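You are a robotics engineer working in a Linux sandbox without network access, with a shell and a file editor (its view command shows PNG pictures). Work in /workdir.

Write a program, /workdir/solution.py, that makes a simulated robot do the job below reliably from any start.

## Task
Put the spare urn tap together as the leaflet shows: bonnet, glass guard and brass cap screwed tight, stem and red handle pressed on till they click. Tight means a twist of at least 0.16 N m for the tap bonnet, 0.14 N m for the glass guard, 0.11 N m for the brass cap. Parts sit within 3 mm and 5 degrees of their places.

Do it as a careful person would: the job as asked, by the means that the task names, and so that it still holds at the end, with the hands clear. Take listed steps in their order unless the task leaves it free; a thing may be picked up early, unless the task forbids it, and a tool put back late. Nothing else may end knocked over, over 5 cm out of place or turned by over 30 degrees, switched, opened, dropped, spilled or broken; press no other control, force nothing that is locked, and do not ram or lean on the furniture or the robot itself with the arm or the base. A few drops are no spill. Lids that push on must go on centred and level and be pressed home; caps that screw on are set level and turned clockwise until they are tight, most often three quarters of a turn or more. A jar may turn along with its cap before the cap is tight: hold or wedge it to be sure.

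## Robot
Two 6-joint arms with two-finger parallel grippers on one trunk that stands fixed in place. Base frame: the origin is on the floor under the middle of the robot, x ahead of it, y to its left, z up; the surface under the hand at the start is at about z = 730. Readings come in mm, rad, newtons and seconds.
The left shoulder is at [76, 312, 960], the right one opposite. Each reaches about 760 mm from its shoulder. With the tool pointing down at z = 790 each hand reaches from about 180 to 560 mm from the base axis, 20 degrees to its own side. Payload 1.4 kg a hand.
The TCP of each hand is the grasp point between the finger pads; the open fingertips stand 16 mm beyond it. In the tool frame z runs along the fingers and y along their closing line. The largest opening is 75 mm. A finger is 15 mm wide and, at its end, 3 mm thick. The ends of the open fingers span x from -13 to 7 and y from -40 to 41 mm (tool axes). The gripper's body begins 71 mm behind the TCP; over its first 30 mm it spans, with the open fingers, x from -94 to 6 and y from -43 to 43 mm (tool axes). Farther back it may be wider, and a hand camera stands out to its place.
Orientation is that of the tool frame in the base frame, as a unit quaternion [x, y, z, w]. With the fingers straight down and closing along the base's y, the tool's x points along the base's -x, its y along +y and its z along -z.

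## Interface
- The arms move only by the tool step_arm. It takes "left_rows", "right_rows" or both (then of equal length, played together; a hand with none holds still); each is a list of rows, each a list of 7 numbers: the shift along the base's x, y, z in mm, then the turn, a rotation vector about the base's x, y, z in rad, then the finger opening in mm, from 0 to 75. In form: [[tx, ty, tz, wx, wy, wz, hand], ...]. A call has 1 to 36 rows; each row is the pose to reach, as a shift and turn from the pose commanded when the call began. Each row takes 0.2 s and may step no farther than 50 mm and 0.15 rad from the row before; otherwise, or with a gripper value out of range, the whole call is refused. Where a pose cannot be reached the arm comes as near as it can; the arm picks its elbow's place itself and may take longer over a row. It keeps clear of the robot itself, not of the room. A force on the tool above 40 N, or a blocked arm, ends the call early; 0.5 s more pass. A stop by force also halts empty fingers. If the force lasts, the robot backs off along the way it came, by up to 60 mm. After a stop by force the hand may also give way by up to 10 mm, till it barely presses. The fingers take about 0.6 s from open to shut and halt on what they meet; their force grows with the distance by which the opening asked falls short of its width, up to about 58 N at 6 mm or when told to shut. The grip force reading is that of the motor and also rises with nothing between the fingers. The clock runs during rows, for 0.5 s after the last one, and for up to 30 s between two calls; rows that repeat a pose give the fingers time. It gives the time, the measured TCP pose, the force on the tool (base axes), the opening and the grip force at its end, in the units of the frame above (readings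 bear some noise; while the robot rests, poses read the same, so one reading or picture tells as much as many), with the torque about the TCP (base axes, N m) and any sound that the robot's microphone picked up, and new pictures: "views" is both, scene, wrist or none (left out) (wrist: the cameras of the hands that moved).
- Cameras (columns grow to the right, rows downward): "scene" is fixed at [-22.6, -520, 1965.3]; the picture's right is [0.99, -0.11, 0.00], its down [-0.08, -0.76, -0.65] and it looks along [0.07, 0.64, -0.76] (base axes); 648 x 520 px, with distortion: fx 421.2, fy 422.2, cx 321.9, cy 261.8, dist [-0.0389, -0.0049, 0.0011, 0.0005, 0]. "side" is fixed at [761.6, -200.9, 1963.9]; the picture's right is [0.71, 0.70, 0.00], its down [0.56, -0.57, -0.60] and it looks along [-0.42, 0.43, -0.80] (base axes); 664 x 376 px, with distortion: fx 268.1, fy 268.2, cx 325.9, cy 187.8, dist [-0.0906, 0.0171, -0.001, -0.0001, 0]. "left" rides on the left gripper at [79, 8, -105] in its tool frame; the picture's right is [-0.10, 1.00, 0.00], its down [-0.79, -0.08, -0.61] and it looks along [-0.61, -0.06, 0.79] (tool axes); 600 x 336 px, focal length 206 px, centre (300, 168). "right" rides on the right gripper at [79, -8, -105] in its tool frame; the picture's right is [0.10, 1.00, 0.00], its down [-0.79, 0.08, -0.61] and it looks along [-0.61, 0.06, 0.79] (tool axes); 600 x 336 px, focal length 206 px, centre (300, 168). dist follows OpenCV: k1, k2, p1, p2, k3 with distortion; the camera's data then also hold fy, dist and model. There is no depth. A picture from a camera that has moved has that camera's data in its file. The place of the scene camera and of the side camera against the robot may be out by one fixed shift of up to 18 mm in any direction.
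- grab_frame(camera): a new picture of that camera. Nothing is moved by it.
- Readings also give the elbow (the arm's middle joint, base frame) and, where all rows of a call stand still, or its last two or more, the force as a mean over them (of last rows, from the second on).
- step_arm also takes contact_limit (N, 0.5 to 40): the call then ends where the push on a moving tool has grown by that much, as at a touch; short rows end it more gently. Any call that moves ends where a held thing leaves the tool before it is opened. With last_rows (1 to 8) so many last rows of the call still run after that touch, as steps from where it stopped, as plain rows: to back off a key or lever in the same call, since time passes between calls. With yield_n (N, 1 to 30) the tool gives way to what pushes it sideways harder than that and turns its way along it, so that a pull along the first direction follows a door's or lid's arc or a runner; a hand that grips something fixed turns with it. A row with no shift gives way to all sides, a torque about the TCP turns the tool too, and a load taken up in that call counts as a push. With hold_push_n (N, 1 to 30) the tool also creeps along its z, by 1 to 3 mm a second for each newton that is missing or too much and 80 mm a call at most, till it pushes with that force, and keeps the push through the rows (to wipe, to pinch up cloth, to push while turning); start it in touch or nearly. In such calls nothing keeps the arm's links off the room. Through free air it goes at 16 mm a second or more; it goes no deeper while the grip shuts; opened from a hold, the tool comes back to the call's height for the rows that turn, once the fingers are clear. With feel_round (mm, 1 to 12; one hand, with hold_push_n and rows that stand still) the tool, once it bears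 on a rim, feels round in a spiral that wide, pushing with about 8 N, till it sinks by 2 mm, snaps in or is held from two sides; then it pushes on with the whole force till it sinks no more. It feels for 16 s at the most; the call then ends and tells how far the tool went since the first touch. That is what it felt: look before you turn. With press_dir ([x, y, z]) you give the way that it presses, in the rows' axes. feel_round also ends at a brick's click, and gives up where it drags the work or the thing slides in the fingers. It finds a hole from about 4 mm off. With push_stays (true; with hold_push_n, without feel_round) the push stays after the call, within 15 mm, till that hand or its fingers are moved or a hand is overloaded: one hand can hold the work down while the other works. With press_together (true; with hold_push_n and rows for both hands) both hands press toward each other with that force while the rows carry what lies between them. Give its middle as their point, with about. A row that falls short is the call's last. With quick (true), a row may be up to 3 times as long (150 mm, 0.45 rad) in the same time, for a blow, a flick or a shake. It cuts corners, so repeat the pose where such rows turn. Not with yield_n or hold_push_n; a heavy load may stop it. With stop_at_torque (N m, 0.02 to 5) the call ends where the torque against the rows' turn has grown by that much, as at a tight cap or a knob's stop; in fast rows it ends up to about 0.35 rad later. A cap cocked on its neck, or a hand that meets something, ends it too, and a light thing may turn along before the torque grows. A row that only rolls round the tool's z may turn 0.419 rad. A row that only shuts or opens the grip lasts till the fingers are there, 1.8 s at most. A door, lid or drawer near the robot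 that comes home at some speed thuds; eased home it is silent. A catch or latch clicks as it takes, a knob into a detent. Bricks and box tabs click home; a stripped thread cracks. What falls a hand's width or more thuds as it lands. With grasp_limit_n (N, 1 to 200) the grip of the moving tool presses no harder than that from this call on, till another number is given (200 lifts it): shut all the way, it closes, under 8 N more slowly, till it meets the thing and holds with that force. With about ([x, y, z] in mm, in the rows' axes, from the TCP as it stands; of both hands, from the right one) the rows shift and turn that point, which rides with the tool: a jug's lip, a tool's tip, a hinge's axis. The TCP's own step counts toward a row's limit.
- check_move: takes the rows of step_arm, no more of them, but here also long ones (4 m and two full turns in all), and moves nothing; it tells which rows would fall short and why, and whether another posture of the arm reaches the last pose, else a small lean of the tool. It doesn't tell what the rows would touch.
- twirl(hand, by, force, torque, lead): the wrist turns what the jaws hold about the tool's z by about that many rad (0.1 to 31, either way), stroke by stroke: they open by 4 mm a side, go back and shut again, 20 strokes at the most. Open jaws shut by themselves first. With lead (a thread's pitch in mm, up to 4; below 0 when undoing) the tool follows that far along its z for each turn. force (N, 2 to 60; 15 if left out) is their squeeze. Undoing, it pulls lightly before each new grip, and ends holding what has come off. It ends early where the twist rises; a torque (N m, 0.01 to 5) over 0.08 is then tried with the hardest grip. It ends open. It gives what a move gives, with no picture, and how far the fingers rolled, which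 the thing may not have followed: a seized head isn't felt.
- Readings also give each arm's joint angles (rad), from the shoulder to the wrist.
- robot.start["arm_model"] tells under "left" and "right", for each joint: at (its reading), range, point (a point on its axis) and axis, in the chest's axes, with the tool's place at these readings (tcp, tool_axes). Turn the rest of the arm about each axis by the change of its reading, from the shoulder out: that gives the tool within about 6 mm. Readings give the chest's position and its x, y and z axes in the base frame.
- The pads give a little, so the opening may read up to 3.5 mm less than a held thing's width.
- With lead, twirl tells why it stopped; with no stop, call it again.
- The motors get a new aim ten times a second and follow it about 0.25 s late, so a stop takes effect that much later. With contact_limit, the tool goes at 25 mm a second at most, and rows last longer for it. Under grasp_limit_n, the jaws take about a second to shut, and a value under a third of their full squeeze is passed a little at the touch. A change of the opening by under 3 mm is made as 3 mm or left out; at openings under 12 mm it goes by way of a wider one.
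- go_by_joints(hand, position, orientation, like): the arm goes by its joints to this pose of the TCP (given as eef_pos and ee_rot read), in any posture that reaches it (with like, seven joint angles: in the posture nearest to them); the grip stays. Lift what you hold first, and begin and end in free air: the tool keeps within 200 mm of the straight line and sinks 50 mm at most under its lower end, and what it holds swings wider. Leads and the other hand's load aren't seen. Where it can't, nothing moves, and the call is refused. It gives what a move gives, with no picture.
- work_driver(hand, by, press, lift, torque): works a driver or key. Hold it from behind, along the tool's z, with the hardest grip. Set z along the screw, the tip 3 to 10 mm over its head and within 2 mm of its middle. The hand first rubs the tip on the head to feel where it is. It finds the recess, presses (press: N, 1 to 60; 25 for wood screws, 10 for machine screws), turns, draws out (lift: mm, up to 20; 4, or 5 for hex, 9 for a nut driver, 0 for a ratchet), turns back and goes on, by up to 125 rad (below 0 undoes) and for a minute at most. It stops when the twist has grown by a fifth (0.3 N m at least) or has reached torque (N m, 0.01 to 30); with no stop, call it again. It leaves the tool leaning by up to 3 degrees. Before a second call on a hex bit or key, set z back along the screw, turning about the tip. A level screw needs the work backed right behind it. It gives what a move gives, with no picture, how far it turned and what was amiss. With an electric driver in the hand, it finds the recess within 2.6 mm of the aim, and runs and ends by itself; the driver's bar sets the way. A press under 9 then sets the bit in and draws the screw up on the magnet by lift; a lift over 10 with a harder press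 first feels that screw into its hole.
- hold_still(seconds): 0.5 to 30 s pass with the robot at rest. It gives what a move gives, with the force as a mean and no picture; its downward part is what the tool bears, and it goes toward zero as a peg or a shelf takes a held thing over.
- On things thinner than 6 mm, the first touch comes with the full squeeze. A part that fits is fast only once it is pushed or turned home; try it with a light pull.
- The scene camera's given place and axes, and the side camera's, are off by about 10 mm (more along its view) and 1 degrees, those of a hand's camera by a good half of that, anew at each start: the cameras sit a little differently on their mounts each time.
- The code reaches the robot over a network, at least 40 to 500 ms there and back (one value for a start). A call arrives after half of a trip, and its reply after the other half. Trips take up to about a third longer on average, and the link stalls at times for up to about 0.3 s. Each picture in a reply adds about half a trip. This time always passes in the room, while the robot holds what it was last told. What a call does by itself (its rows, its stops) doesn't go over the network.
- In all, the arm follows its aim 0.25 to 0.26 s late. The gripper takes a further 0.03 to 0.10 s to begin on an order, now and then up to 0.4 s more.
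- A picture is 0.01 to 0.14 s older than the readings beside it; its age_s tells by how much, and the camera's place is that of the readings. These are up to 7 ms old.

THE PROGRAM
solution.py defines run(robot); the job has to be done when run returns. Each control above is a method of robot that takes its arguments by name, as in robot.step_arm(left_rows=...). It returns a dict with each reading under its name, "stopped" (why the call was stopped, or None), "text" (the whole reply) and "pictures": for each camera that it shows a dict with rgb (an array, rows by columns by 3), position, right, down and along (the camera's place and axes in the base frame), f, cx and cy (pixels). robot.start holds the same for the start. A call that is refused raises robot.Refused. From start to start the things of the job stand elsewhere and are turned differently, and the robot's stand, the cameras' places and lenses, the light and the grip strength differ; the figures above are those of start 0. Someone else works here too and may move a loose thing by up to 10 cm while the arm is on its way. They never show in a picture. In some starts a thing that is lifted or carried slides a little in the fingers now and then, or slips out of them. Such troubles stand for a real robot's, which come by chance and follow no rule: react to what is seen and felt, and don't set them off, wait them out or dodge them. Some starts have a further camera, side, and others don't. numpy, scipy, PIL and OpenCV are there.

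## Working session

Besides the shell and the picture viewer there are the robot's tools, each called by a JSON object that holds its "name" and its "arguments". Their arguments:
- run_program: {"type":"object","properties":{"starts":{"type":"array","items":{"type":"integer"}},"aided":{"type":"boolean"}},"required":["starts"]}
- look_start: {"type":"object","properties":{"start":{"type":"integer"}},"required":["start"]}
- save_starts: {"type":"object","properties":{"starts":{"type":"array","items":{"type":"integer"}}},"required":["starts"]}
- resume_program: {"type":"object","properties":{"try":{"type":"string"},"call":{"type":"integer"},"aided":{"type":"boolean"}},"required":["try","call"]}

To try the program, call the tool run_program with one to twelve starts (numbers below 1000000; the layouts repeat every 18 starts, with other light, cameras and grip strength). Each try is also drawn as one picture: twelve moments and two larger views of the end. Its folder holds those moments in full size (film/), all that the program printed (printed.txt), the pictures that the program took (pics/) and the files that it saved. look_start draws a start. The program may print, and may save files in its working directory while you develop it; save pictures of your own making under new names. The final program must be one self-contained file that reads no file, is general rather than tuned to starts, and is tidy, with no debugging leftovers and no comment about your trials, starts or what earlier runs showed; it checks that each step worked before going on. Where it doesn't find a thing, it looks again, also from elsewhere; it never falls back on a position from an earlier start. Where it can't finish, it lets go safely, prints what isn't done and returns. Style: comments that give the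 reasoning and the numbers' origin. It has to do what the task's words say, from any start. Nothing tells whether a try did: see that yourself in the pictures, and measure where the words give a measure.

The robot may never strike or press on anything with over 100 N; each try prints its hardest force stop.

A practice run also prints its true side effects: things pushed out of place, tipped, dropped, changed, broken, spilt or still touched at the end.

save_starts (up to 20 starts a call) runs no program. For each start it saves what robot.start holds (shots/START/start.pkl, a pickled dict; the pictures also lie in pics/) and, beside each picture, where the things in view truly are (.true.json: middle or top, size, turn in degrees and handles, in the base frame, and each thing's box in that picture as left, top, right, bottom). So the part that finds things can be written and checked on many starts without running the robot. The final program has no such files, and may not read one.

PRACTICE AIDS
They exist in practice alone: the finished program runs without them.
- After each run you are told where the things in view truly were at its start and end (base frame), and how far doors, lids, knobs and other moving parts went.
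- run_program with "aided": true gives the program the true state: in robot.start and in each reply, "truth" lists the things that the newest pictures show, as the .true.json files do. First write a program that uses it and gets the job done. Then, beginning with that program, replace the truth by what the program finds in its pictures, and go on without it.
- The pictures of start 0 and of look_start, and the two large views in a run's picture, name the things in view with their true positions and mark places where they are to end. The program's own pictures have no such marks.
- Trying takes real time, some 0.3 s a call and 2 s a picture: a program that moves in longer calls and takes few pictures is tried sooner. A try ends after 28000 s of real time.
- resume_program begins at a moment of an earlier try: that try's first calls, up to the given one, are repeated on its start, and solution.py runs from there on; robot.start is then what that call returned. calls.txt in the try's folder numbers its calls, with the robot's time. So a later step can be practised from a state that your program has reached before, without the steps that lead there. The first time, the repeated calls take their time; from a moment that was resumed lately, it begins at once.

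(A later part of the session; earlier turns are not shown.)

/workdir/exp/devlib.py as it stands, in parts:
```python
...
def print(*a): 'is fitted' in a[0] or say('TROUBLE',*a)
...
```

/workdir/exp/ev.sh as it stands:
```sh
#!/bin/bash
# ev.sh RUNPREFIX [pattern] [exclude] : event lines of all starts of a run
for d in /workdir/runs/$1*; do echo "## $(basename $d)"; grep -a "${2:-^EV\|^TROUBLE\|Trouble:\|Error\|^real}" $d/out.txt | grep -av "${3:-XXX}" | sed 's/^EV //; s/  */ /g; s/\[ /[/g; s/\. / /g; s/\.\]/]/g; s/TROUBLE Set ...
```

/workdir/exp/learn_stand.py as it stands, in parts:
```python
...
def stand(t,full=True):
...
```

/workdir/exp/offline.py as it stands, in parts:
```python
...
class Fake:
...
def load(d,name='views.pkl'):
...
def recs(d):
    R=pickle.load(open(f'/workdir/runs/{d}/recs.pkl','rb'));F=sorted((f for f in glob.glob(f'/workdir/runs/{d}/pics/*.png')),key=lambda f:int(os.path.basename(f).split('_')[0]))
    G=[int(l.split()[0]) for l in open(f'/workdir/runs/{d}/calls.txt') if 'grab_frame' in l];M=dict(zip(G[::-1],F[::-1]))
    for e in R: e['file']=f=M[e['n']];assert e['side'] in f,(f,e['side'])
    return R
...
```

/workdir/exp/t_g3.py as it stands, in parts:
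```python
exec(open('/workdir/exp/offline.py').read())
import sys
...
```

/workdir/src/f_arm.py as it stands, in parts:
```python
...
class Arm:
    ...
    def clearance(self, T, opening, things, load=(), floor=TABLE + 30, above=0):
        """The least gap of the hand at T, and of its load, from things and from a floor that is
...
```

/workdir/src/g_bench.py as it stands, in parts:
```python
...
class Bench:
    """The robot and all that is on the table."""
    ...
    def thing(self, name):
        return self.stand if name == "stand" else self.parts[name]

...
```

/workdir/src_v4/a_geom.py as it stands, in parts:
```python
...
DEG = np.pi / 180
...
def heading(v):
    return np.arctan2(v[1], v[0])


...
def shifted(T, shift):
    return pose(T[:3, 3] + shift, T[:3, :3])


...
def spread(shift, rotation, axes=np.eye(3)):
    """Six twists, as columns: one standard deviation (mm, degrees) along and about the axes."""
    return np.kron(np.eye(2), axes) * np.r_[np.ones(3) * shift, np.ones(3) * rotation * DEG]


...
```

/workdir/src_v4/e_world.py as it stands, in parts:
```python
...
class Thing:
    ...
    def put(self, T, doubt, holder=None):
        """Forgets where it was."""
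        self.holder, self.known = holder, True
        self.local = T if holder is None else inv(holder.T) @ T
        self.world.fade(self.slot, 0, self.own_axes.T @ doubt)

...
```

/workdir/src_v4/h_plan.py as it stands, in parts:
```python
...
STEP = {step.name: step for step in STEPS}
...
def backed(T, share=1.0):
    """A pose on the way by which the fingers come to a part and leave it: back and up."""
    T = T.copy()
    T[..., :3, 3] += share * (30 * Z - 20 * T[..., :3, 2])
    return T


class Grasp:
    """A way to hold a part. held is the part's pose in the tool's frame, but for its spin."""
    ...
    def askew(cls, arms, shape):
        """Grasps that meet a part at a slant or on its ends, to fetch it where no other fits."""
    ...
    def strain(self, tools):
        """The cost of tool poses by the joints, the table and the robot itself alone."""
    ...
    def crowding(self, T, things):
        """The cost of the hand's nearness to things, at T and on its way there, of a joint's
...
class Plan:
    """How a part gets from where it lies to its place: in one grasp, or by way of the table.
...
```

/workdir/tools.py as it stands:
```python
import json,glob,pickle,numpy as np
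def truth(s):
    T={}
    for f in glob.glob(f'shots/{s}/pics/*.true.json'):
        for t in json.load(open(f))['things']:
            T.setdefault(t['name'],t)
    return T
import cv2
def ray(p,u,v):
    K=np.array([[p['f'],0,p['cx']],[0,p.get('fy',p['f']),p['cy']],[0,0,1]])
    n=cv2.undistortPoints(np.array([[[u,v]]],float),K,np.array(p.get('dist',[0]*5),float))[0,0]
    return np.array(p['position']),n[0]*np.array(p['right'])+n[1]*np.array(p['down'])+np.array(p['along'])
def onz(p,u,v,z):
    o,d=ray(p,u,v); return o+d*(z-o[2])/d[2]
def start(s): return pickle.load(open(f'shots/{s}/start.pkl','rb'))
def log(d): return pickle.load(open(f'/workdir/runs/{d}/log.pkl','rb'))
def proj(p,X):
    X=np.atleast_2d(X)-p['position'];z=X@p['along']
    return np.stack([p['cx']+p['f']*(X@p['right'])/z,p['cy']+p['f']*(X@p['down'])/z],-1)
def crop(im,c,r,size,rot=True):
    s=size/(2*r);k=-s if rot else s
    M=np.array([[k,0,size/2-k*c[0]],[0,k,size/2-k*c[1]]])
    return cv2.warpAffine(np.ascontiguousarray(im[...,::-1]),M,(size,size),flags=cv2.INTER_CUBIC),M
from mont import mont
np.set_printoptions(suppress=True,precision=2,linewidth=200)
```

{"name": "run_program", "arguments": {"starts": [9001,9005,9010,9014], "aided": true}}

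```text
start 9001: the program ran to its end; ended at 3621 s after 1820 calls; force stops 0; side effects: tap cap on the floor; picture: runs/044_start9001/film.png
truly, at the start (base frame, mm): tap service stand middle [549.0, 43.0, 776.0], turned 113.0 degrees; silicone seat middle [588.0, 267.0, 752.0], turned 163.0 degrees; tap spring middle [477.0, 262.0, 746.0], turned 90.0 degrees; rubber bush middle [527.0, -218.0, 745.0], turned -21.0 degrees; sight glass tube middle [473.0, -240.0, 783.0], turned -90.0 degrees; tap stem middle [517.0, 362.0, 737.0], turned -117.0 degrees; tap bonnet middle [524.0, 176.0, 758.0], turned -34.0 degrees; red tap handle middle [548.0, 324.0, 745.0], turned 126.0 degrees; glass guard middle [508.0, -108.0, 749.0], turned 34.0 degrees; brass cap middle [422.0, -157.0, 746.0], turned 53.0 degrees; second tap parts board middle [518.0, -200.0, 744.0], turned -90.0 degrees; first tap parts board middle [525.0, 254.0, 740.0], turned -92.0 degrees
truly, at the end (base frame, mm): tap service stand middle [549.0, 43.0, 776.0], turned 113.0 degrees; silicone seat middle [585.0, 58.0, 810.0], turned -73.0 degrees; rubber bush middle [535.0, 38.0, 821.0], turned 151.0 degrees; sight glass tube middle [535.0, 38.0, 862.0], turned -59.0 degrees; tap bonnet middle [584.0, 58.0, 828.0], turned -40.0 degrees; red tap handle middle [585.0, 58.0, 877.0], turned 112.0 degrees; glass guard middle [535.0, 37.0, 860.0], turned -155.0 degrees; brass cap middle [236.0, 157.0, 8.0], turned 166.0 degrees; first tap parts board middle [526.0, 252.0, 740.0], turned -93.0 degrees; second tap parts board middle [518.0, -200.0, 744.0], turned -90.0 degrees
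gave up the cap is not in sight

start 9005: the program ran to its end; ended at 3472 s after 1260 calls; force stops 0; side effects: none; picture: runs/044_start9005/film.png
truly, at the start (base frame, mm): tap service stand middle [514.0, 127.0, 776.0], turned 130.0 degrees; silicone seat middle [510.0, 397.0, 752.0], turned -143.0 degrees; tap spring middle [470.0, 439.0, 738.0], turned 168.0 degrees; rubber bush middle [542.0, -144.0, 745.0], turned 34.0 degrees; sight glass tube middle [478.0, -137.0, 783.0], turned -89.0 degrees; tap stem middle [491.0, 269.0, 745.0], turned 25.0 degrees; tap bonnet middle [411.0, 389.0, 755.0], turned -126.0 degrees; red tap handle middle [571.0, 348.0, 745.0], turned -91.0 degrees; glass guard middle [438.0, -127.0, 750.0], turned -32.0 degrees; brass cap middle [454.0, -52.0, 746.0], turned -99.0 degrees; first tap parts board middle [521.0, 337.0, 740.0], turned -91.0 degrees; second tap parts board middle [522.0, -96.0, 744.0], turned -89.0 degrees
truly, at the end (base frame, mm): tap service stand middle [514.0, 127.0, 776.0], turned 130.0 degrees; rubber bush middle [502.0, 128.0, 756.0], turned -121.0 degrees; sight glass tube middle [300.0, 249.0, 737.0], turned 54.0 degrees; tap stem middle [543.0, 152.0, 835.0], turned 163.0 degrees; tap bonnet middle [543.0, 152.0, 828.0], turned 72.0 degrees; red tap handle middle [583.0, 274.0, 745.0], turned -16.0 degrees; glass guard middle [438.0, 165.0, 756.0], turned -118.0 degrees; brass cap middle [454.0, -51.0, 746.0], turned -99.0 degrees; first tap parts board middle [521.0, 336.0, 740.0], turned -91.0 degrees; second tap parts board middle [522.0, -96.0, 744.0], turned -90.0 degrees
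gave up no hand can take the handle where it lies
gave up no hand can take the bush where it lies

start 9010: the program ran to its end; ended at 1485 s after 663 calls; force stops 0; side effects: none; picture: runs/044_start9010/film.png
truly, at the start (base frame, mm): tap service stand middle [537.0, 27.0, 776.0], turned 32.0 degrees; silicone seat middle [500.0, 183.0, 752.0], turned -45.0 degrees; tap spring middle [574.0, 300.0, 746.0], turned 26.0 degrees; rubber bush middle [543.0, -289.0, 741.0], turned 6.0 degrees; sight glass tube middle [529.0, -240.0, 783.0], turned -90.0 degrees; tap stem middle [672.0, 289.0, 743.0], turned -15.0 degrees; tap bonnet middle [635.0, 246.0, 758.0], turned -180.0 degrees; red tap handle middle [549.0, 187.0, 745.0], turned 30.0 degrees; glass guard middle [533.0, -172.0, 752.0], turned -27.0 degrees; brass cap middle [487.0, -271.0, 746.0], turned 154.0 degrees
truly, at the end (base frame, mm): tap service stand middle [536.0, 23.0, 776.0], turned 29.0 degrees; silicone seat middle [555.0, -10.0, 810.0], turned -53.0 degrees; rubber bush middle [528.0, 37.0, 821.0], turned 106.0 degrees; sight glass tube middle [760.0, 79.0, 737.0], turned -10.0 degrees; tap bonnet middle [555.0, -10.0, 828.0], turned 149.0 degrees; red tap handle middle [555.0, -10.0, 877.0], turned 29.0 degrees; glass guard middle [302.0, 169.0, 744.0], turned -19.0 degrees; brass cap middle [487.0, -271.0, 746.0], turned 154.0 degrees; first tap parts board middle [572.0, 251.0, 740.0], turned -91.0 degrees; second tap parts board middle [573.0, -200.0, 744.0], turned -90.0 degrees
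gave up no hand can take the tube where it lies

start 9014: the program ran to its end; ended at 4437 s after 2057 calls; force stops 0; side effects: none; picture: runs/044_start9014/film.png
truly, at the start (base frame, mm): tap service stand middle [535.0, -2.0, 776.0], turned -146.0 degrees; silicone seat middle [464.0, 353.0, 740.0], turned -3.0 degrees; tap spring middle [488.0, 290.0, 746.0], turned -155.0 degrees; rubber bush middle [526.0, -210.0, 745.0], turned 88.0 degrees; sight glass tube middle [473.0, -240.0, 783.0], turned -90.0 degrees; tap stem middle [528.0, 312.0, 745.0], turned 64.0 degrees; tap bonnet middle [631.0, 309.0, 755.0], turned -102.0 degrees; red tap handle middle [525.0, 207.0, 745.0], turned -87.0 degrees; glass guard middle [520.0, -269.0, 750.0], turned -162.0 degrees; brass cap middle [410.0, -135.0, 744.0], turned 101.0 degrees; second tap parts board middle [518.0, -200.0, 744.0], turned -90.0 degrees; first tap parts board middle [518.0, 250.0, 740.0], turned -90.0 degrees
truly, at the end (base frame, mm): tap service stand middle [535.0, -1.0, 776.0], turned -147.0 degrees; silicone seat middle [303.0, 299.0, 741.0], turned -60.0 degrees; tap spring middle [488.0, 288.0, 746.0], turned -155.0 degrees; sight glass tube middle [544.0, -15.0, 862.0], turned -83.0 degrees; tap stem middle [522.0, 36.0, 820.0], turned 180.0 degrees; tap bonnet middle [631.0, 309.0, 755.0], turned -101.0 degrees; red tap handle middle [526.0, 205.0, 745.0], turned -87.0 degrees; glass guard middle [544.0, -14.0, 860.0], turned 168.0 degrees; brass cap middle [544.0, -14.0, 906.0], turned 137.0 degrees; first tap parts board middle [518.0, 248.0, 740.0], turned -90.0 degrees; second tap parts board middle [519.0, -199.0, 744.0], turned -89.0 degrees
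gave up the seat does not go into its place
```

```bash
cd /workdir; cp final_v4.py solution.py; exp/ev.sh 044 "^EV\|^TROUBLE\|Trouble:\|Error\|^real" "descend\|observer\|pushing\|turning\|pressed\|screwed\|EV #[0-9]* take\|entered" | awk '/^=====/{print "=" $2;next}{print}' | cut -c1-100
```

```text
## 044_start9001
=seat
#52 located [589 267 752] [-0.1 0.1 -0.2] tilt1:0 z22
#70 DROP seat d 80 at [72 -45.1 121 ]
#75 fell true(140,-30,z19 yaw105 tilt90)
!! the seat slipped out of the hand.
#81 gauge None true(140,-30,z19 yaw105 tilt90)
#105 located [557 199 749] [-0.4 1.6 -0.1] tilt93:90 z19
!! the seat is not on its neck.
#109 located [556 199 749] [-0.4 1.6 0.1] tilt94:90 z19
#139 laid
#150 located [296 -177 746] [-5.8 -1.8 5 ] tilt165:90 z11
!! the hand met something on its way to the seat.
#170 located [297 -178 747] [-4.5 -1.9 5.4] tilt161:90 z11
!! the seat is not where it was.
#233 located [299 -176 741] [-2.3 -0.8 -0.6] tilt92:90 z11
#280 gauge -0.6 true(0,-0,z80 yaw174 tilt0)
=stem
#286 located [518 363 737] [0.4 1.9 -0.2] tilt97:97 z7
#309 DROP stem d 0 at [1 0.9 142 ]
#314 fell true(0,-0,z106 yaw112 tilt0)
!! the stem slipped out of the hand.
#317 gauge 1.3 true(0,-0,z106 yaw112 tilt0)
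=spring
#345 located [478 263 746] [0.6 1 -0.2] tilt4:0 z16
#362 DROP spring d 0 at [-0 -1.1 163 ]
#367 fell true(-0,-1,z105 yaw-53 tilt0)
!! the spring slipped out of the hand.
#368 gauge 0.5 true(-0,-1,z105 yaw-53 tilt0)
=bonnet
#372 located [524 176 758] [-0.4 0.6 -0.8] tilt0:0 z28
#390 DROP bonnet d 50 at [56 -3.1 173 ]
#395 fell true(56,-4,z36 yaw-151 tilt0)
!! the bonnet slipped out of the hand.
#401 gauge None true(56,-4,z36 yaw-151 tilt0)
#406 located [566 110 766] [0.2 -0.3 -0.9] tilt1:0 z36
!! the bonnet is not on its neck.
#410 located [566 110 766] [0.1 -0.3 -0.6] tilt1:0 z36
#481 gauge 5.1 true(0,-0,z104 yaw-138 tilt0)
#626 gauge -0.2 true(0,-0,z98 yaw-153 tilt0)
=handle
#630 located [548 325 745] [0.5 0.9 -1.6] tilt97:96 z15
#664 laid
#670 located [298 -170 738] [-2 -0 -0.3] tilt96:95 z7
#692 DROP handle d 0 at [3 -0.1 182 ]
#697 fell true(0,-0,z148 yaw-9 tilt0)
!! the handle slipped out of the hand.
#698 gauge -0.2 true(0,-0,z148 yaw-9 tilt0)
ALL DONE
=aside
#732 located [507 -110 749] [-1.6 -1.7 -1.3] tilt98:98 z19
#759 laid
=bush
#764 located [526 -220 746] [-1.4 -1.4 -0.6] tilt1:0 z15
#784 DROP bush d 80 at [-64 24.8 133 ]
#789 fell true(-82,26,z10 yaw-90 tilt90)
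!! the bush slipped out of the hand.
#795 gauge None true(-82,26,z10 yaw-90 tilt90)
#803 located [541 -50 740] [-0.9 -1.2 -1.3] tilt90:90 z10
!! the bush is not on its neck.
#809 located [541 -50 740] [-1 -0.8 -1.3] tilt90:90 z10
#860 gauge -0.6 true(1,-1,z91 yaw36 tilt0)
=tube
#866 located [480 -244 783] [7.3 -4.1 -0.9] tilt4:0 z53
#883 DROP tube d 80 at [-80 22.8 144 ]
#888 fell true(-80,26,z45 yaw-179 tilt0)
!! the tube slipped out of the hand.
#894 gauge None true(-80,26,z45 yaw-179 tilt0)
#899 located [562 -54 746] [-0 -1.1 -1.8] tilt77:76 z17
!! the tube is not on its neck.
=bush
#902 gauge -0.1 true(1,-1,z91 yaw36 tilt0)
#906 located [562 -54 747] [0.4 -0.9 -1.5] tilt77:76 z17
#952 gauge -0.7 true(1,-1,z132 yaw-172 tilt0)
=guard
#963 located [299 4 744] [-2.6 0 -1 ] tilt93:92 z14
#984 DROP guard d 0 at [1 2.8 245 ]
#989 fell true(-0,-1,z136 yaw92 tilt0)
!! the guard slipped out of the hand.
#992 gauge 6.0 true(-0,-1,z136 yaw92 tilt0)
#1186 gauge -0.5 true(-0,-1,z130 yaw92 tilt0)
=cap
#1193 located [420 -159 746] [-1.6 -1.8 -1.2] tilt1:0 z16
#1217 DROP cap d 0 at [2 1.8 204 ]
#1222 fell true(227,227,z-722 yaw53 tilt180)
!! the cap slipped out of the hand.
#1228 gauge None true(227,227,z-722 yaw53 tilt180)
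#1299 gauge None true(227,227,z-722 yaw53 tilt180)
#1305 gauge None true(227,227,z-722 yaw53 tilt180)
!! the cap is not on its neck.
      8 !! the cap is not in sight.
GAVE UP the cap is not in sight
real 3975 cpu 979 MB 373
## 044_start9005
=seat
#52 located [512 396 754] [-0.2 -0 1.9] tilt0:0 z22
#69 DROP seat d 50 at [39 -40.1 115 ]
#74 fell true(-125,-55,z11 yaw99 tilt90)
!! the seat slipped out of the hand.
#80 gauge None true(-125,-55,z11 yaw99 tilt90)
#89 located [669 87 741] [0.6 -3 -0.5] tilt91:90 z11
!! the seat is not on its neck.
#93 located [668 88 741] [-0.3 -1.8 -0.1] tilt90:90 z11
#121 laid
#126 located [297 -171 741] [-4 -1.8 0.4] tilt91:90 z10
#167 gauge 4.8 true(-0,0,z80 yaw-78 tilt0)
#170 gauge -1.0 true(-0,0,z80 yaw-78 tilt0)
=stem
#175 located [494 269 745] [0.9 0.8 -0.3] tilt96:97 z15
#193 DROP stem d 50 at [0 0.9 196 ]
#198 fell true(-0,0,z106 yaw42 tilt0)
!! the stem slipped out of the hand.
#199 gauge 0.6 true(-0,0,z106 yaw42 tilt0)
=spring
#229 located [473 440 739] [1.6 2.2 0.2] tilt4:0 z8
#246 DROP spring d 15 at [11 -14.1 155 ]
#251 fell true(-90,-129,z7 yaw28 tilt90)
!! the spring slipped out of the hand.
#257 gauge None true(-90,-129,z7 yaw28 tilt90)
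#267 located [703 163 737] [1.8 -1.2 -0.6] tilt85:90 z7
!! the spring is not on its neck.
#272 located [703 163 737] [1.9 -0.9 -1.1] tilt89:90 z7
!! no hand can take the spring where it lies.
#276 located [701 164 738] [-0.8 -0.7 0.6] tilt74:90 z7
#304 laid
#309 located [299 299 737] [-0.7 1.2 -0.5] tilt89:90 z7
#366 gauge 0.0 true(0,1,z105 yaw-84 tilt0)
=bonnet
#372 located [414 390 755] [1.4 1.8 -0.4] tilt21:21 z25
#392 DROP bonnet d 15 at [14 -10.1 171 ]
#397 fell true(203,-121,z25 yaw113 tilt106)
!! the bonnet slipped out of the hand.
#403 gauge None true(203,-121,z25 yaw113 tilt106)
#450 located [507 385 756] [1.1 0.6 -0.1] tilt107:106 z25
!! the bonnet is not on its neck.
#455 located [508 385 756] [1.2 0.6 -0.1] tilt107:106 z25
#535 gauge 5.5 true(1,-0,z104 yaw-56 tilt0)
#663 gauge -0.7 true(1,-0,z98 yaw-58 tilt0)
=handle
#667 located [575 346 745] [1 -0 -0.8] tilt94:95 z15
#695 DROP handle d 15 at [8 -8.1 185 ]
#700 fell true(68,-109,z15 yaw-146 tilt96)
!! the handle slipped out of the hand.
#707 gauge None true(68,-109,z15 yaw-146 tilt96)
#716 located [585 273 745] [1 -0.2 -1.1] tilt94:96 z15
!! the handle is not on its neck.
#720 located [586 274 745] [1.3 -0 -1.6] tilt95:96 z15
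!! no hand can take the handle where it lies.
#724 located [586 273 744] [1.3 -0 -1.7] tilt95:96 z15
!! no hand can take the handle where it lies.
#728 located [585 274 745] [1.1 0.1 -1.5] tilt95:96 z15
!! no hand can take the handle where it lies.
#732 located [585 273 744] [1.1 -0.1 -1.9] tilt95:96 z15
!! no hand can take the handle where it lies.
#736 located [585 273 745] [1 0.1 -1.6] tilt95:96 z15
!! no hand can take the handle where it lies.
#740 located [586 273 744] [1.5 -0.5 -2.3] tilt95:96 z15
!! no hand can take the handle where it lies.
#744 located [586 274 745] [1.2 0.2 -1.7] tilt95:96 z15
!! no hand can take the handle where it lies.
#748 located [585 274 745] [1.1 0.2 -1.3] tilt96:96 z15
!! no hand can take the handle where it lies.
GAVE UP no hand can take the handle where it lies
=aside
#757 located [437 -130 751] [-2.3 -2.2 0.1] tilt90:90 z20
#786 laid
=bush
#791 located [542 -147 745] [-1.5 -2.7 -0.9] tilt1:0 z15
#809 DROP bush d 50 at [-50 20.8 105 ]
#814 fell true(-51,19,z23 yaw-128 tilt0)
!! the bush slipped out of the hand.
#820 gauge None true(-51,19,z23 yaw-128 tilt0)
#828 located [522 64 755] [0.4 -0.7 0.5] tilt91:0 z23
!! the bush is not on its neck.
#836 located [523 64 755] [1.6 0.1 1.2] tilt101:0 z23
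#865 laid
#870 located [298 -172 738] [-4.1 -0.8 -0.3] tilt1:0 z7
#916 gauge -1.0 true(0,-1,z91 yaw106 tilt0)
=tube
#921 located [478 -139 784] [-1.8 -1 -0.1] tilt1:0 z53
#942 DROP tube d 80 at [-68 42.8 147 ]
#947 fell true(-113,107,z14 yaw47 tilt90)
!! the tube slipped out of the hand.
#953 gauge None true(-113,107,z14 yaw47 tilt90)
#963 located [493 -41 744] [-0.9 -1.7 -1.2] tilt89:90 z14
!! the tube is not on its neck.
=bush
#965 gauge -0.3 true(0,-1,z91 yaw106 tilt0)
#971 located [493 -41 745] [-0.6 -1.7 -0.4] tilt89:90 z14
#1018 gauge -1.0 true(0,-1,z132 yaw-120 tilt0)
=guard
#1024 located [309 168 745] [-1.4 1.3 -0.2] tilt93:92 z14
#1043 DROP guard d 0 at [3 -0.2 243 ]
#1048 fell true(78,18,z26 yaw112 tilt107)
!! the guard slipped out of the hand.
#1054 gauge None true(78,18,z26 yaw112 tilt107)
#1067 located [440 164 751] [0.1 -0.4 -5.8] tilt95:107 z26
!! the guard is not on its neck.
=tube
#1072 gauge None true(231,69,z7 yaw-76 tilt90)
#1121 located [302 250 737] [0.1 1.5 -1.4] tilt90:90 z7
!! the tube is not on its neck.
=bush
#1126 gauge None true(8,-8,z26 yaw109 tilt90)
#1135 located [504 126 756] [0.8 -0.9 -1.5] tilt87:90 z26
!! the bush is not on its neck.
#1144 located [504 127 756] [0.4 -0.2 -0.8] tilt88:90 z26
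!! no hand can take the bush where it lies.
#1152 located [504 127 756] [0.4 -0.2 -0.9] tilt89:90 z26
!! no hand can take the bush where it lies.
#1160 located [504 127 756] [0.5 -0.1 -1.1] tilt89:90 z26
!! no hand can take the bush where it lies.
#1173 located [504 126 756] [0.5 -0.9 -1.4] tilt93:90 z26
!! no hand can take the bush where it lies.
#1181 located [504 127 756] [0.4 -0.4 -0.8] tilt88:90 z26
!! no hand can take the bush where it lies.
#1235 located [504 127 756] [0.5 -0.1 -1.1] tilt88:90 z26
!! no hand can take the bush where it lies.
#1243 located [504 127 756] [0.5 0 -0.8] tilt88:90 z26
!! no hand can take the bush where it lies.
#1251 located [504 127 756] [0.4 -0.1 -0.9] tilt90:90 z26
!! no hand can take the bush where it lies.
#1259 located [504 126 756] [0.8 -0.8 -1.3] tilt92:90 z26
!! no hand can take the bush where it lies.
GAVE UP no hand can take the bush where it lies
real 4680 cpu 2128 MB 539
## 044_start9010
=seat
#53 located [500 184 753] [-2 2.4 0.7] tilt1:0 z22
#71 DROP seat d 0 at [-0 -2.1 124 ]
#76 fell true(0,-1,z80 yaw-84 tilt0)
!! the seat slipped out of the hand.
#77 gauge -0.4 true(0,-1,z80 yaw-84 tilt0)
=stem
#81 located [674 288 744] [0 0.7 0.1] tilt110:110 z13
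#114 laid
#119 located [300 -174 738] [-2.7 0.3 -0 ] tilt98:97 z7
#137 DROP stem d 0 at [-1 1.9 143 ]
#142 fell true(0,-1,z106 yaw125 tilt0)
!! the stem slipped out of the hand.
#143 gauge 0.7 true(0,-1,z106 yaw125 tilt0)
=spring
#176 located [579 300 746] [-0.4 1.4 -0.4] tilt3:0 z16
#198 DROP spring d 0 at [2 -0.1 162 ]
#203 fell true(1,-0,z105 yaw-108 tilt0)
!! the spring slipped out of the hand.
#204 gauge 0.9 true(1,-0,z105 yaw-108 tilt0)
=bonnet
#209 located [638 246 758] [-1.8 0.8 -0.6] tilt0:0 z28
#228 DROP bonnet d 0 at [-0 0.9 173 ]
#233 fell true(0,-1,z104 yaw120 tilt0)
!! the bonnet slipped out of the hand.
#234 gauge 6.4 true(0,-1,z104 yaw120 tilt0)
#363 gauge -1.1 true(1,-0,z98 yaw120 tilt0)
=handle
#368 located [550 189 746] [-1 2.4 0.2] tilt95:96 z15
#398 laid
#403 located [299 171 738] [-0.7 2.9 -0.1] tilt95:95 z7
#424 DROP handle d 15 at [3 2.9 204 ]
#429 fell true(1,-0,z148 yaw13 tilt0)
!! the handle slipped out of the hand.
#430 gauge 0.5 true(1,-0,z148 yaw13 tilt0)
ALL DONE
=aside
#465 located [533 -175 752] [-1.2 -1.4 -0.6] tilt93:92 z22
#494 laid
=bush
#499 located [542 -292 741] [-1.4 -1.9 -0.7] tilt36:35 z11
#520 DROP bush d 30 at [-1 1.8 151 ]
#525 fell true(-1,-1,z94 yaw29 tilt24)
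!! the bush slipped out of the hand.
#526 gauge 4.4 true(-1,-1,z94 yaw29 tilt24)
#528 gauge 5.5 true(-1,-1,z94 yaw29 tilt24)
!! the bush sits 4 mm too high.
#571 gauge -0.5 true(-0,-0,z91 yaw77 tilt0)
=tube
#576 located [528 -244 783] [-1.2 -1.1 -0.7] tilt1:0 z53
#597 DROP tube d 0 at [-3 -1.2 160 ]
#602 fell true(223,-76,z7 yaw-39 tilt90)
!! the tube slipped out of the hand.
#608 gauge None true(223,-76,z7 yaw-39 tilt90)
#627 located [761 78 737] [0.5 0.1 -0.8] tilt89:90 z7
!! the tube is not on its neck.
=bush
#630 gauge -0.5 true(-0,-0,z91 yaw77 tilt0)
#634 located [755 81 740] [-5.4 3 2 ] tilt87:90 z7
!! no hand can take the tube where it lies.
#638 located [757 80 739] [-3.5 1.8 0.9] tilt87:90 z7
!! no hand can take the tube where it lies.
#642 located [757 80 740] [-3.6 1.9 1.5] tilt86:90 z7
!! no hand can take the tube where it lies.
#646 located [758 79 739] [-2.4 0.6 1.3] tilt86:90 z7
!! no hand can take the tube where it lies.
#650 located [755 80 740] [-4.7 1.8 1.8] tilt86:90 z7
!! no hand can take the tube where it lies.
#654 located [755 80 740] [-5 2.4 1.8] tilt87:90 z7
!! no hand can take the tube where it lies.
#658 located [756 80 739] [-4.3 2.1 1.4] tilt87:90 z7
!! no hand can take the tube where it lies.
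#662 located [757 80 739] [-3.5 1.8 1.1] tilt88:90 z7
!! no hand can take the tube where it lies.
GAVE UP no hand can take the tube where it lies
real 2015 cpu 645 MB 332
## 044_start9014
=seat
#52 located [462 356 748] [-4.6 2.9 7.2] tilt146:90 z10
!! the hand met something on its way to the seat.
#70 located [458 356 741] [-0.8 1.7 -0.4] tilt92:90 z11
#89 DROP seat d 30 at [-6 -7.1 142 ]
#94 fell true(3,2,z95 yaw99 tilt56)
!! the seat slipped out of the hand.
#100 gauge 3.7 true(3,2,z95 yaw99 tilt56)
#105 gauge None true(3,2,z95 yaw99 tilt56)
=stem
#109 located [530 314 745] [-0.6 1.6 0 ] tilt99:98 z15
#131 DROP stem d 80 at [-47 -6.1 131 ]
#136 fell true(-109,15,z7 yaw-120 tilt97)
!! the stem slipped out of the hand.
#142 gauge None true(-109,15,z7 yaw-120 tilt97)
#151 located [617 79 737] [1.1 0.6 -0.3] tilt97:97 z7
!! the stem is not on its neck.
=seat
#157 gauge 3.0 true(3,2,z95 yaw99 tilt56)
#160 gauge 3.5 true(3,2,z95 yaw99 tilt56)
!! the hand met something on its way to the seat.
#173 gauge 3.4 true(2,2,z95 yaw112 tilt63)
#175 gauge 5.3 true(2,2,z95 yaw112 tilt63)
!! the fingers missed the seat.
#196 gauge -2.6 true(2,3,z94 yaw97 tilt36)
#200 located [617 79 737] [1.6 0.7 0.2] tilt97:97 z7
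#231 laid
#236 located [305 -171 737] [-1.3 -1.7 0.2] tilt97:97 z7
#361 gauge None true(-8,-1,z90 yaw-33 tilt38)
#478 gauge None true(-8,-1,z90 yaw-33 tilt38)
#485 gauge None true(-8,-1,z90 yaw-33 tilt38)
!! the stem is not on its neck.
=seat
#491 gauge None true(30,21,z30 yaw-103 tilt180)
#495 located [526 -2 756] [24 0.7 -4.8] tilt94:180 z30
!! the seat is not on its neck.
#505 located [526 -2 756] [23.3 0.6 -5 ] tilt93:180 z30
!! no hand can take the seat where it lies.
#515 located [526 -1 755] [23.8 1.6 -5.4] tilt91:180 z30
!! no hand can take the seat where it lies.
#521 located [520 6 761] [17.8 8.3 0.5] tilt125:180 z30
!! the seat is not where it was.
#529 located [521 12 761] [18.2 14.5 0.2] tilt164:180 z30
!! no hand can take the seat where it lies.
#640 located [509 -10 762] [6.2 -7.7 1.3] tilt143:180 z30
#667 laid
#673 located [297 170 741] [-1.8 0.8 -0.9] tilt91:90 z11
!! the seat slipped out of the hand.
#703 located [252 117 741] [-1.9 -0.3 -0.6] tilt92:90 z11
!! the seat does not go into its place.
#881 laid
#886 located [303 306 741] [-2.5 0 0.8] tilt91:90 z10
!! the seat does not go into its place.
#1060 laid
#1067 located [302 305 741] [-2.5 1.2 -0.2] tilt90:90 z11
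!! the seat does not go into its place.
#1237 laid
#1242 located [300 302 742] [-3 1.5 0 ] tilt92:90 z11
!! the seat does not go into its place.
GAVE UP the seat does not go into its place
#1421 laid
=aside
#1432 located [523 -271 749] [0.6 -2.3 -1.2] tilt90:90 z20
!! the guard slipped out of the hand.
#1459 located [524 -270 749] [0.4 -1.6 -1.3] tilt91:90 z20
#1490 laid
=bush
#1496 located [529 -211 746] [-0.8 -2.3 -0.1] tilt1:0 z15
#1518 DROP bush d 50 at [12 16.8 149 ]
#1523 fell true(40,-134,z10 yaw-129 tilt90)
!! the bush slipped out of the hand.
#1529 gauge None true(40,-134,z10 yaw-129 tilt90)
#1545 located [438 77 740] [-1.7 0.5 -0.6] tilt89:90 z10
!! the bush is not on its neck.
#1552 located [438 77 740] [-1.7 0.5 -0.6] tilt89:90 z10
#1595 gauge 0.9 true(-0,-0,z91 yaw-140 tilt0)
=tube
#1600 located [477 -241 783] [-0.4 -2.4 -0.5] tilt1:0 z53
#1619 DROP tube d 80 at [50 70.8 137 ]
#1624 fell true(51,70,z45 yaw71 tilt0)
!! the tube slipped out of the hand.
#1630 gauge None true(51,70,z45 yaw71 tilt0)
#1635 located [578 -77 746] [24.7 0.1 -25.1] tilt78:32 z41
!! the tube is not on its neck.
=bush
#1638 gauge -0.5 true(-0,-0,z91 yaw-140 tilt0)
#1642 located [571 -68 743] [17.6 8.6 -28.1] tilt82:32 z41
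!! the hand met something on its way to the tube.
#1657 located [545 -71 773] [0.3 -2 -0.4] tilt26:27 z43
#1707 gauge 0.0 true(-0,-0,z132 yaw64 tilt0)
=guard
#1715 located [307 -168 745] [-1.7 -2.1 -0.1] tilt93:92 z14
#1734 DROP guard d 15 at [1 -0.2 264 ]
#1739 fell true(-0,-0,z136 yaw-45 tilt0)
!! the guard slipped out of the hand.
#1742 gauge 5.7 true(-0,-0,z136 yaw-45 tilt0)
#1879 gauge -0.1 true(-0,-0,z130 yaw-45 tilt0)
=cap
#1883 located [412 -137 743] [-0.4 -0.8 -0.4] tilt22:22 z13
#1904 DROP cap d 0 at [-1 -0.2 206 ]
#1909 fell true(-0,-0,z182 yaw-76 tilt0)
!! the cap slipped out of the hand.
#1910 gauge 5.0 true(-0,-0,z182 yaw-76 tilt0)
#2056 gauge 0.3 true(-0,-0,z176 yaw-76 tilt0)
ALL DONE
real 5855 cpu 1919 MB 373
```

```bash
cd /workdir; ls runs/044_start9005 | grep -v '^v' | head -30; ls runs/044_start9005/ | grep '^v07[0-2]' | head; ls runs/044_start9005/pics | sed -n 1,3p; ls runs/044_start9005/pics | grep -n '^07[0-2]' | head; ls runs/044_start9014 | grep '^v0\(09\|10\|15\|16\|17\|19\).*seat'; cat mont.py
```

```text
calls.txt
ck_aside.pkl
ck_bonnet.pkl
ck_bonnet_on.pkl
ck_bush.pkl
ck_bush_on.pkl
ck_seat.pkl
ck_seat_on.pkl
ck_spring.pkl
ck_spring_on.pkl
ck_stem.pkl
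ck_survey.pkl
ck_tube.pkl
ck_tube_on.pkl
film
film.png
out.txt
pics
printed.txt
recs.pkl
solution.py
v0701l_handle0.01.jpg
v0704l_handle0.00.jpg
v0707r_handle0.01.jpg
v0714l_handle0.82.jpg
v0716l_handle0.80.jpg
v0718l_handle0.86.jpg
v0720l_handle0.80.jpg
v0722l_handle0.84.jpg
v0724l_handle0.78.jpg
v0726l_handle0.87.jpg
000_left.json
000_left.png
000_right.json
55:071_left.json
56:071_left.png
v0095l_seat0.22.jpg
v0097l_seat0.24.jpg
v0100r_seat0.38.jpg
v0102r_seat0.25.jpg
v0105l_seat0.21.jpg
v0152l_seat0.64.jpg
v0154l_seat0.25.jpg
v0157r_seat0.34.jpg
v0160r_seat0.38.jpg
v0163l_seat0.24.jpg
v0165l_seat0.36.jpg
v0168l_seat0.22.jpg
v0173l_seat0.32.jpg
v0175l_seat0.36.jpg
v0177l_seat0.40.jpg
v0179l_seat0.20.jpg
v0196l_seat0.48.jpg
import sys,cv2,numpy as np
# usage: mont.py cols scale rot180 files...
def mont(ims,cols,out='/tmp/a.png'):
    h=max(i.shape[0] for i in ims);w=max(i.shape[1] for i in ims)
    ims=[cv2.copyMakeBorder(i,0,h-i.shape[0],0,w-i.shape[1],cv2.BORDER_CONSTANT) for i in ims]
    while len(ims)%cols: ims.append(ims[0]*0)
    cv2.imwrite(out,np.vstack([np.hstack(ims[i:i+cols]) for i in range(0,len(ims),cols)]))
if __name__=='__main__':
    cols=int(sys.argv[1]);sc=float(sys.argv[2]);rot=int(sys.argv[3]);ims=[]
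    for f in sys.argv[4:]:
        im=cv2.imread(f)
        if rot: im=im[::-1,::-1].copy()
        im=cv2.resize(im,None,fx=sc,fy=sc,interpolation=cv2.INTER_CUBIC if sc>1 else cv2.INTER_AREA)
        cv2.putText(im,f.split('/')[-1][:-4],(3,12),0,0.4,(0,255,255),1);ims.append(im)
    mont(ims,cols)
```

```bash
cd /workdir; R=runs/044_start9014; python3 mont.py 4 0.9 0 runs/044_start9005/v0714l_handle0.82.jpg runs/044_start9005/v0716l_handle0.80.jpg $R/v0100r_seat0.38.jpg $R/v0105l_seat0.21.jpg $R/v0157r_seat0.34.jpg $R/v0160r_seat0.38.jpg $R/v0175l_seat0.36.jpg $R/v0196l_seat0.48.jpg
```

```text
(no output)
```

View /tmp/a.png

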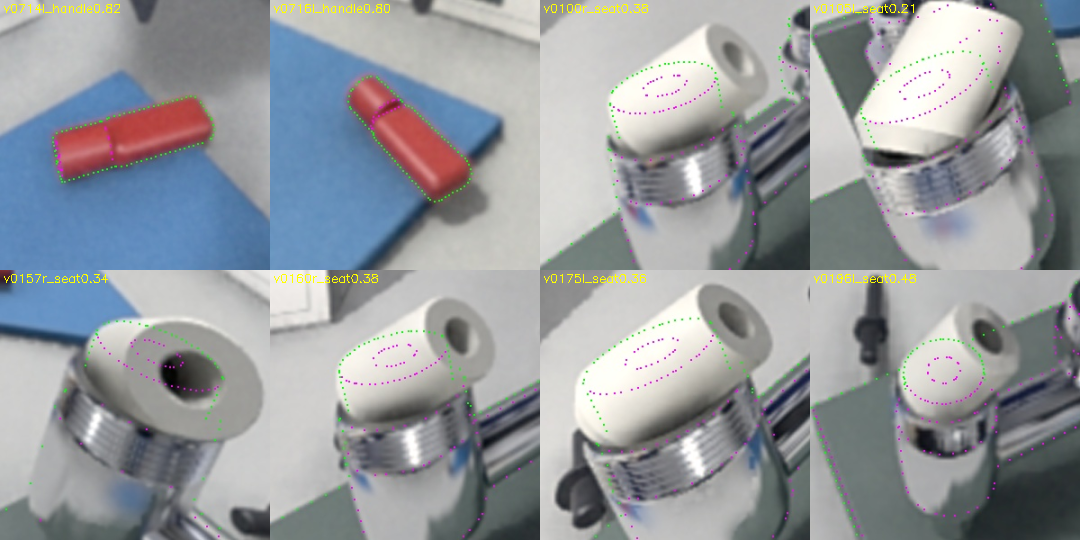

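```bash
cd /workdir; cat dev.py; cat > exp/t_h1.py <<'EOF'
exec(open('/workdir/exp/offline.py').read())
R=pickle.load(open('runs/044_start9005/recs.pkl','rb'))
e=[e for e in R if e['n']==724][0]
b=Bench(Fake(start(0)))
for k,(T,on) in e['things'].items():
    t=b.boards[int(k[-1])] if k.startswith('board') else b.leaflet if k=='leaflet' else b.thing(k)
    t.put(T,spread(.1,.1),b.stand if on else None); print(k,T[:3,3].round(0),on)
h=b.parts['handle'];print(h.T.round(2))
p=Plan(b,STEP['handle'])
poses=np.array([shifted(h.T,35*Z),h.T])
for name,gs in (('own',p.grasps),('askew',Grasp.askew(b.arms,h.shape))):
    n=0
    for g in gs:
        tools=g.tools(poses,p.spins);s=g.strain(np.concatenate([tools,backed(tools[-1:])])).max(0)
        for k in np.where(s<np.inf)[0]:
            n+=1;print(name,g.arm.side,g.held[:3,3].round(0),round(g.width),s[k].round(1),g.crowding(tools[-1,k],p.things)) if n<15 else 0
    print(name,len(gs),n)
EOF
export OMP_NUM_THREADS=1; python3 exp/t_h1.py
```

```text
# loads the src modules into one namespace for offline work
import glob,sys,os
sys.path.insert(0,'/workdir')
from tools import *
for _f in sorted(glob.glob('/workdir/src/[a-y]_*.py')): exec(compile(open(_f).read(),_f,'exec'))
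def draw(view,items,c=None,r=None,size=400,gam=0.7):
    im=np.clip(255*(np.maximum(view.image,0)/1.35)**gam,0,255).astype('uint8')
    if c is None:
        s=size/600;M=np.array([[-s,0,599*s],[0,-s,335*s]]);o=cv2.warpAffine(im[...,::-1].copy(),M,(size,int(336*s)),flags=cv2.INTER_CUBIC)
    else:
        d=(c-view.T[:3,3])@view.T[:3,2];o,M=crop(im,view.project(c),r*view.f/d,size)
    for shape,T in items:
        e=Edges(shape,T,view,500)
        for uv,ou in zip(e.uv,e.outer):
            x,y=np.round(M@[uv[0],uv[1],1]).astype(int)
            if 0<=x<o.shape[1] and 0<=y<o.shape[0]: o[y:y+1+(size>=380),x:x+1+(size>=380)]=(0,255,0) if ou else (255,0,255)
    return o
def tool_of(r,h): return pose(r[h+'_eef_pos'],Rotation.from_quat(r[h+'_ee_rot']).as_matrix())
def cam_of(c): return pose(c['position'],Rotation.from_matrix(np.array([c['right'],c['down'],c['along']]).T).as_matrix())
def mount_of(r,h): return inv(tool_of(r,h))@cam_of(r['pictures'][h])
def learn(build,th,sig,groups,reaches=(5,3,3,2,2,1.5,1.5,1.5),quiet=False):
    """build(th,arg)->solids ; groups: dicts views=[(view,arg)],prior,doubt,T"""
    keys=[k for k in th if sig.get(k,sig.get('*',0))>0];th0=dict(th);S=np.array([sig.get(k,sig.get('*',0)) for k in keys]);n=len(keys)
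    for reach in reaches:
        cache={};A=np.diag(1/S**2);b=np.array([th0[k]-th[k] for k in keys])/S**2;back=[]
        for G in groups:
            K=np.linalg.inv(G['doubt']@G['doubt'].T+1e-9*np.eye(6));H=np.zeros((6+n,6+n));g=np.zeros(6+n);sup=[]
            for view,arg in G['views']:
                if arg not in cache:
                    so=build(th,arg);sh=Shape(so)
                    D=np.stack([(np.vstack([c for _,c in build({**th,k:th[k]+0.01},arg)])-sh.corners)/0.01 for k in keys],-1)
                    idx=norm(sh.ends[:,:,None]-sh.corners,axis=3).argmin(2);cache[arg]=sh,D,idx
                sh,D,idx=cache[arg];e=Edges(sh,G['T'],view,400,creases=reach<=3 and G.get('creases',True))
                if len(e.uv)<6: continue
                off,st=e.measure(reach);J=e.slopes(G['T'][:3,3]);P=carry(inv(G['T']),e.points)
                d=sh.ends[:,1]-sh.ends[:,0];t=np.clip(((P[:,None]-sh.ends[:,0])*d).sum(2)/(d*d).sum(1),0,1)
                k=norm(sh.ends[:,0]+t[...,None]*d-P[:,None],axis=2).argmin(1);t=t[np.arange(len(k)),k][:,None,None]
                Js=np.einsum('ni,nik->nk',J[:,:3]@G['T'][:3,:3],D[idx[k,0]]*(1-t)+D[idx[k,1]]*t)
                q=(e.uv-view.centre)/view.f
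                for nm,col in (('bias',e.outer*1.),('df',(q*e.normals).sum(1)),('k1',view.f*(q*q).sum(1)*(q*e.normals).sum(1))):
                    if nm in keys: Js[:,keys.index(nm)]=col;off=off-col*th[nm]
                J=np.c_[J,Js];w=st*min(1,e.step/6)/0.16/(1+(off/(0.6*reach))**2)**2
                H+=J.T@(J*w[:,None]);g+=J.T@(w*off);sup+=list((st*np.exp(-.5*off**2))[e.outer])
            G['sup']=np.mean(sup) if sup else 0;G['H']=H[:6,:6].copy()
            H[:6,:6]+=K;g[:6]+=K@twist_to(G['T'],G['prior']);Hi=np.linalg.inv(H[:6,:6])
            A+=H[6:,6:]-H[6:,:6]@Hi@H[:6,6:];b+=g[6:]-H[6:,:6]@Hi@g[:6];back.append((Hi,H[:6,6:],g[:6]))
        d=np.linalg.solve(A,b)
        for k,v in zip(keys,d): th[k]+=v
        for G,(Hi,B,g) in zip(groups,back): G['T']=moved(G['T'],Hi@(g-B@d))
    sd=np.sqrt(np.diag(np.linalg.inv(A)))
    if not quiet: print(' '.join(f'{k}={th[k]:.2f}({s:.2f})' for k,s in zip(keys,sd)),'sup',np.percentile([G['sup'] for G in groups],[0,10,50,90]))
    return th
board0 [524. 337. 730.] False
board1 [523. -99. 730.] False
stand [518. 128. 731.] False
seat [544. 151. 811.] True
stem [544. 151. 836.] True
spring [544. 151. 836.] True
bonnet [544. 151. 829.] True
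handle [585. 273. 744.] False
bush [ 542. -147.  747.] False
tube [ 485. -139.  783.] False
guard [ 438. -129.  750.] False
cap [457. -53. 739.] False
leaflet [686. 474. 730.] False
[[  0.96  -0.    -0.29 585.48]
 [ -0.29  -0.09  -0.95 273.34]
 [ -0.02   1.    -0.09 744.41]
 [  0.     0.     0.     1.  ]]
own left [-6.  0. 10.] 17 1.7 inf
own left [-6.  0. 13.] 17 1.8 inf
own left [-6.  0. 15.] 17 1.9 inf
own left [-6.  0. 10.] 17 1.4 inf
own left [-6.  0. 14.] 17 1.5 inf
own left [-6.  0. 16.] 17 1.5 inf
own left [-5.  0. 11.] 17 1.4 inf
own left [-5.  0. 14.] 17 1.5 inf
own left [-5.  0. 17.] 17 1.5 inf
own left [-5.  0. 15.] 17 1.6 inf
own left [-5.  0. 17.] 17 1.7 inf
own left [ 3.  0. 11.] 17 1.4 inf
own left [ 3.  0. 14.] 17 1.5 inf
own left [ 3.  0. 16.] 17 1.5 inf
own 1468 72
askew 2158 0
```

```bash
cd /workdir; cat >> exp/t_h1.py <<'EOF'
print('---')
rows=[]
for g in p.grasps:
    tools=g.tools(poses,p.spins);s=g.strain(np.concatenate([tools,backed(tools[-1:])])).max(0)
    for k in np.where(s<np.inf)[0]:
        T=tools[-1,k];gaps={}
        for at in (T,backed(T,.3),backed(T)):
            for th in p.things: gaps[th.name]=min(gaps.get(th.name,99),g.arm.clearance(at,g.opening,[th],floor=0))
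        rows.append((g.arm.side,T[:3,2].round(2),T[:3,0].round(2),{n:round(v) for n,v in gaps.items() if v<8}))
for r in rows[::6]: print(*r)
print('stand yaw',heading(b.stand.T[:3,0])/DEG)
EOF
python3 exp/t_h1.py | sed -n '/---/,$p'
```

```text
---
left [ 0.11  0.45 -0.89] [-0.26 -0.85 -0.46] {'stand': -18, 'board': -4, 'seat': -19, 'stem': -19, 'spring': -19, 'bonnet': -18}
left [ 0.18  0.65 -0.74] [-0.23 -0.7  -0.68] {'stand': -18, 'board': -4, 'seat': -14, 'stem': -12, 'spring': -13, 'bonnet': -14}
left [ 0.15  0.56 -0.82] [0.25 0.78 0.58] {'stand': -25, 'board': 0, 'seat': -27, 'stem': -39, 'spring': -40, 'bonnet': -39}
left [ 0.08  0.34 -0.94] [0.28 0.9  0.34] {'stand': -18, 'board': 0, 'seat': -18, 'stem': -16, 'spring': -14, 'bonnet': -23}
left [ 0.11  0.45 -0.89] [-0.26 -0.85 -0.46] {'stand': -19, 'board': -4, 'seat': -18, 'stem': -14, 'spring': -14, 'bonnet': -19}
left [ 0.18  0.65 -0.74] [-0.23 -0.7  -0.68] {'stand': -16, 'board': -4, 'seat': -14, 'stem': -12, 'spring': -10, 'bonnet': -13}
left [ 0.15  0.56 -0.82] [0.25 0.78 0.58] {'stand': -25, 'board': 1, 'seat': -25, 'stem': -34, 'spring': -37, 'bonnet': -40}
left [ 0.08  0.34 -0.94] [0.28 0.9  0.34] {'stand': -24, 'board': 2, 'seat': -25, 'stem': -23, 'spring': -19, 'bonnet': -25}
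left [ 0.    0.09 -1.  ] [0.29 0.95 0.09] {'stand': -7, 'board': 3, 'seat': -5, 'stem': -3, 'spring': -3, 'bonnet': -13}
left [ 0.15  0.56 -0.82] [-0.25 -0.78 -0.58] {'stand': -18, 'board': 2, 'seat': -19, 'stem': -19, 'spring': -12, 'bonnet': -18}
left [ 0.15  0.56 -0.82] [0.25 0.78 0.58] {'stand': -23, 'board': -2, 'seat': -29, 'stem': -39, 'spring': -36, 'bonnet': -41}
left [ 0.08  0.34 -0.94] [0.28 0.9  0.34] {'stand': -10, 'board': -2, 'seat': -9, 'stem': -8, 'spring': -6, 'bonnet': -15}
stand yaw 129.75828197264374
```

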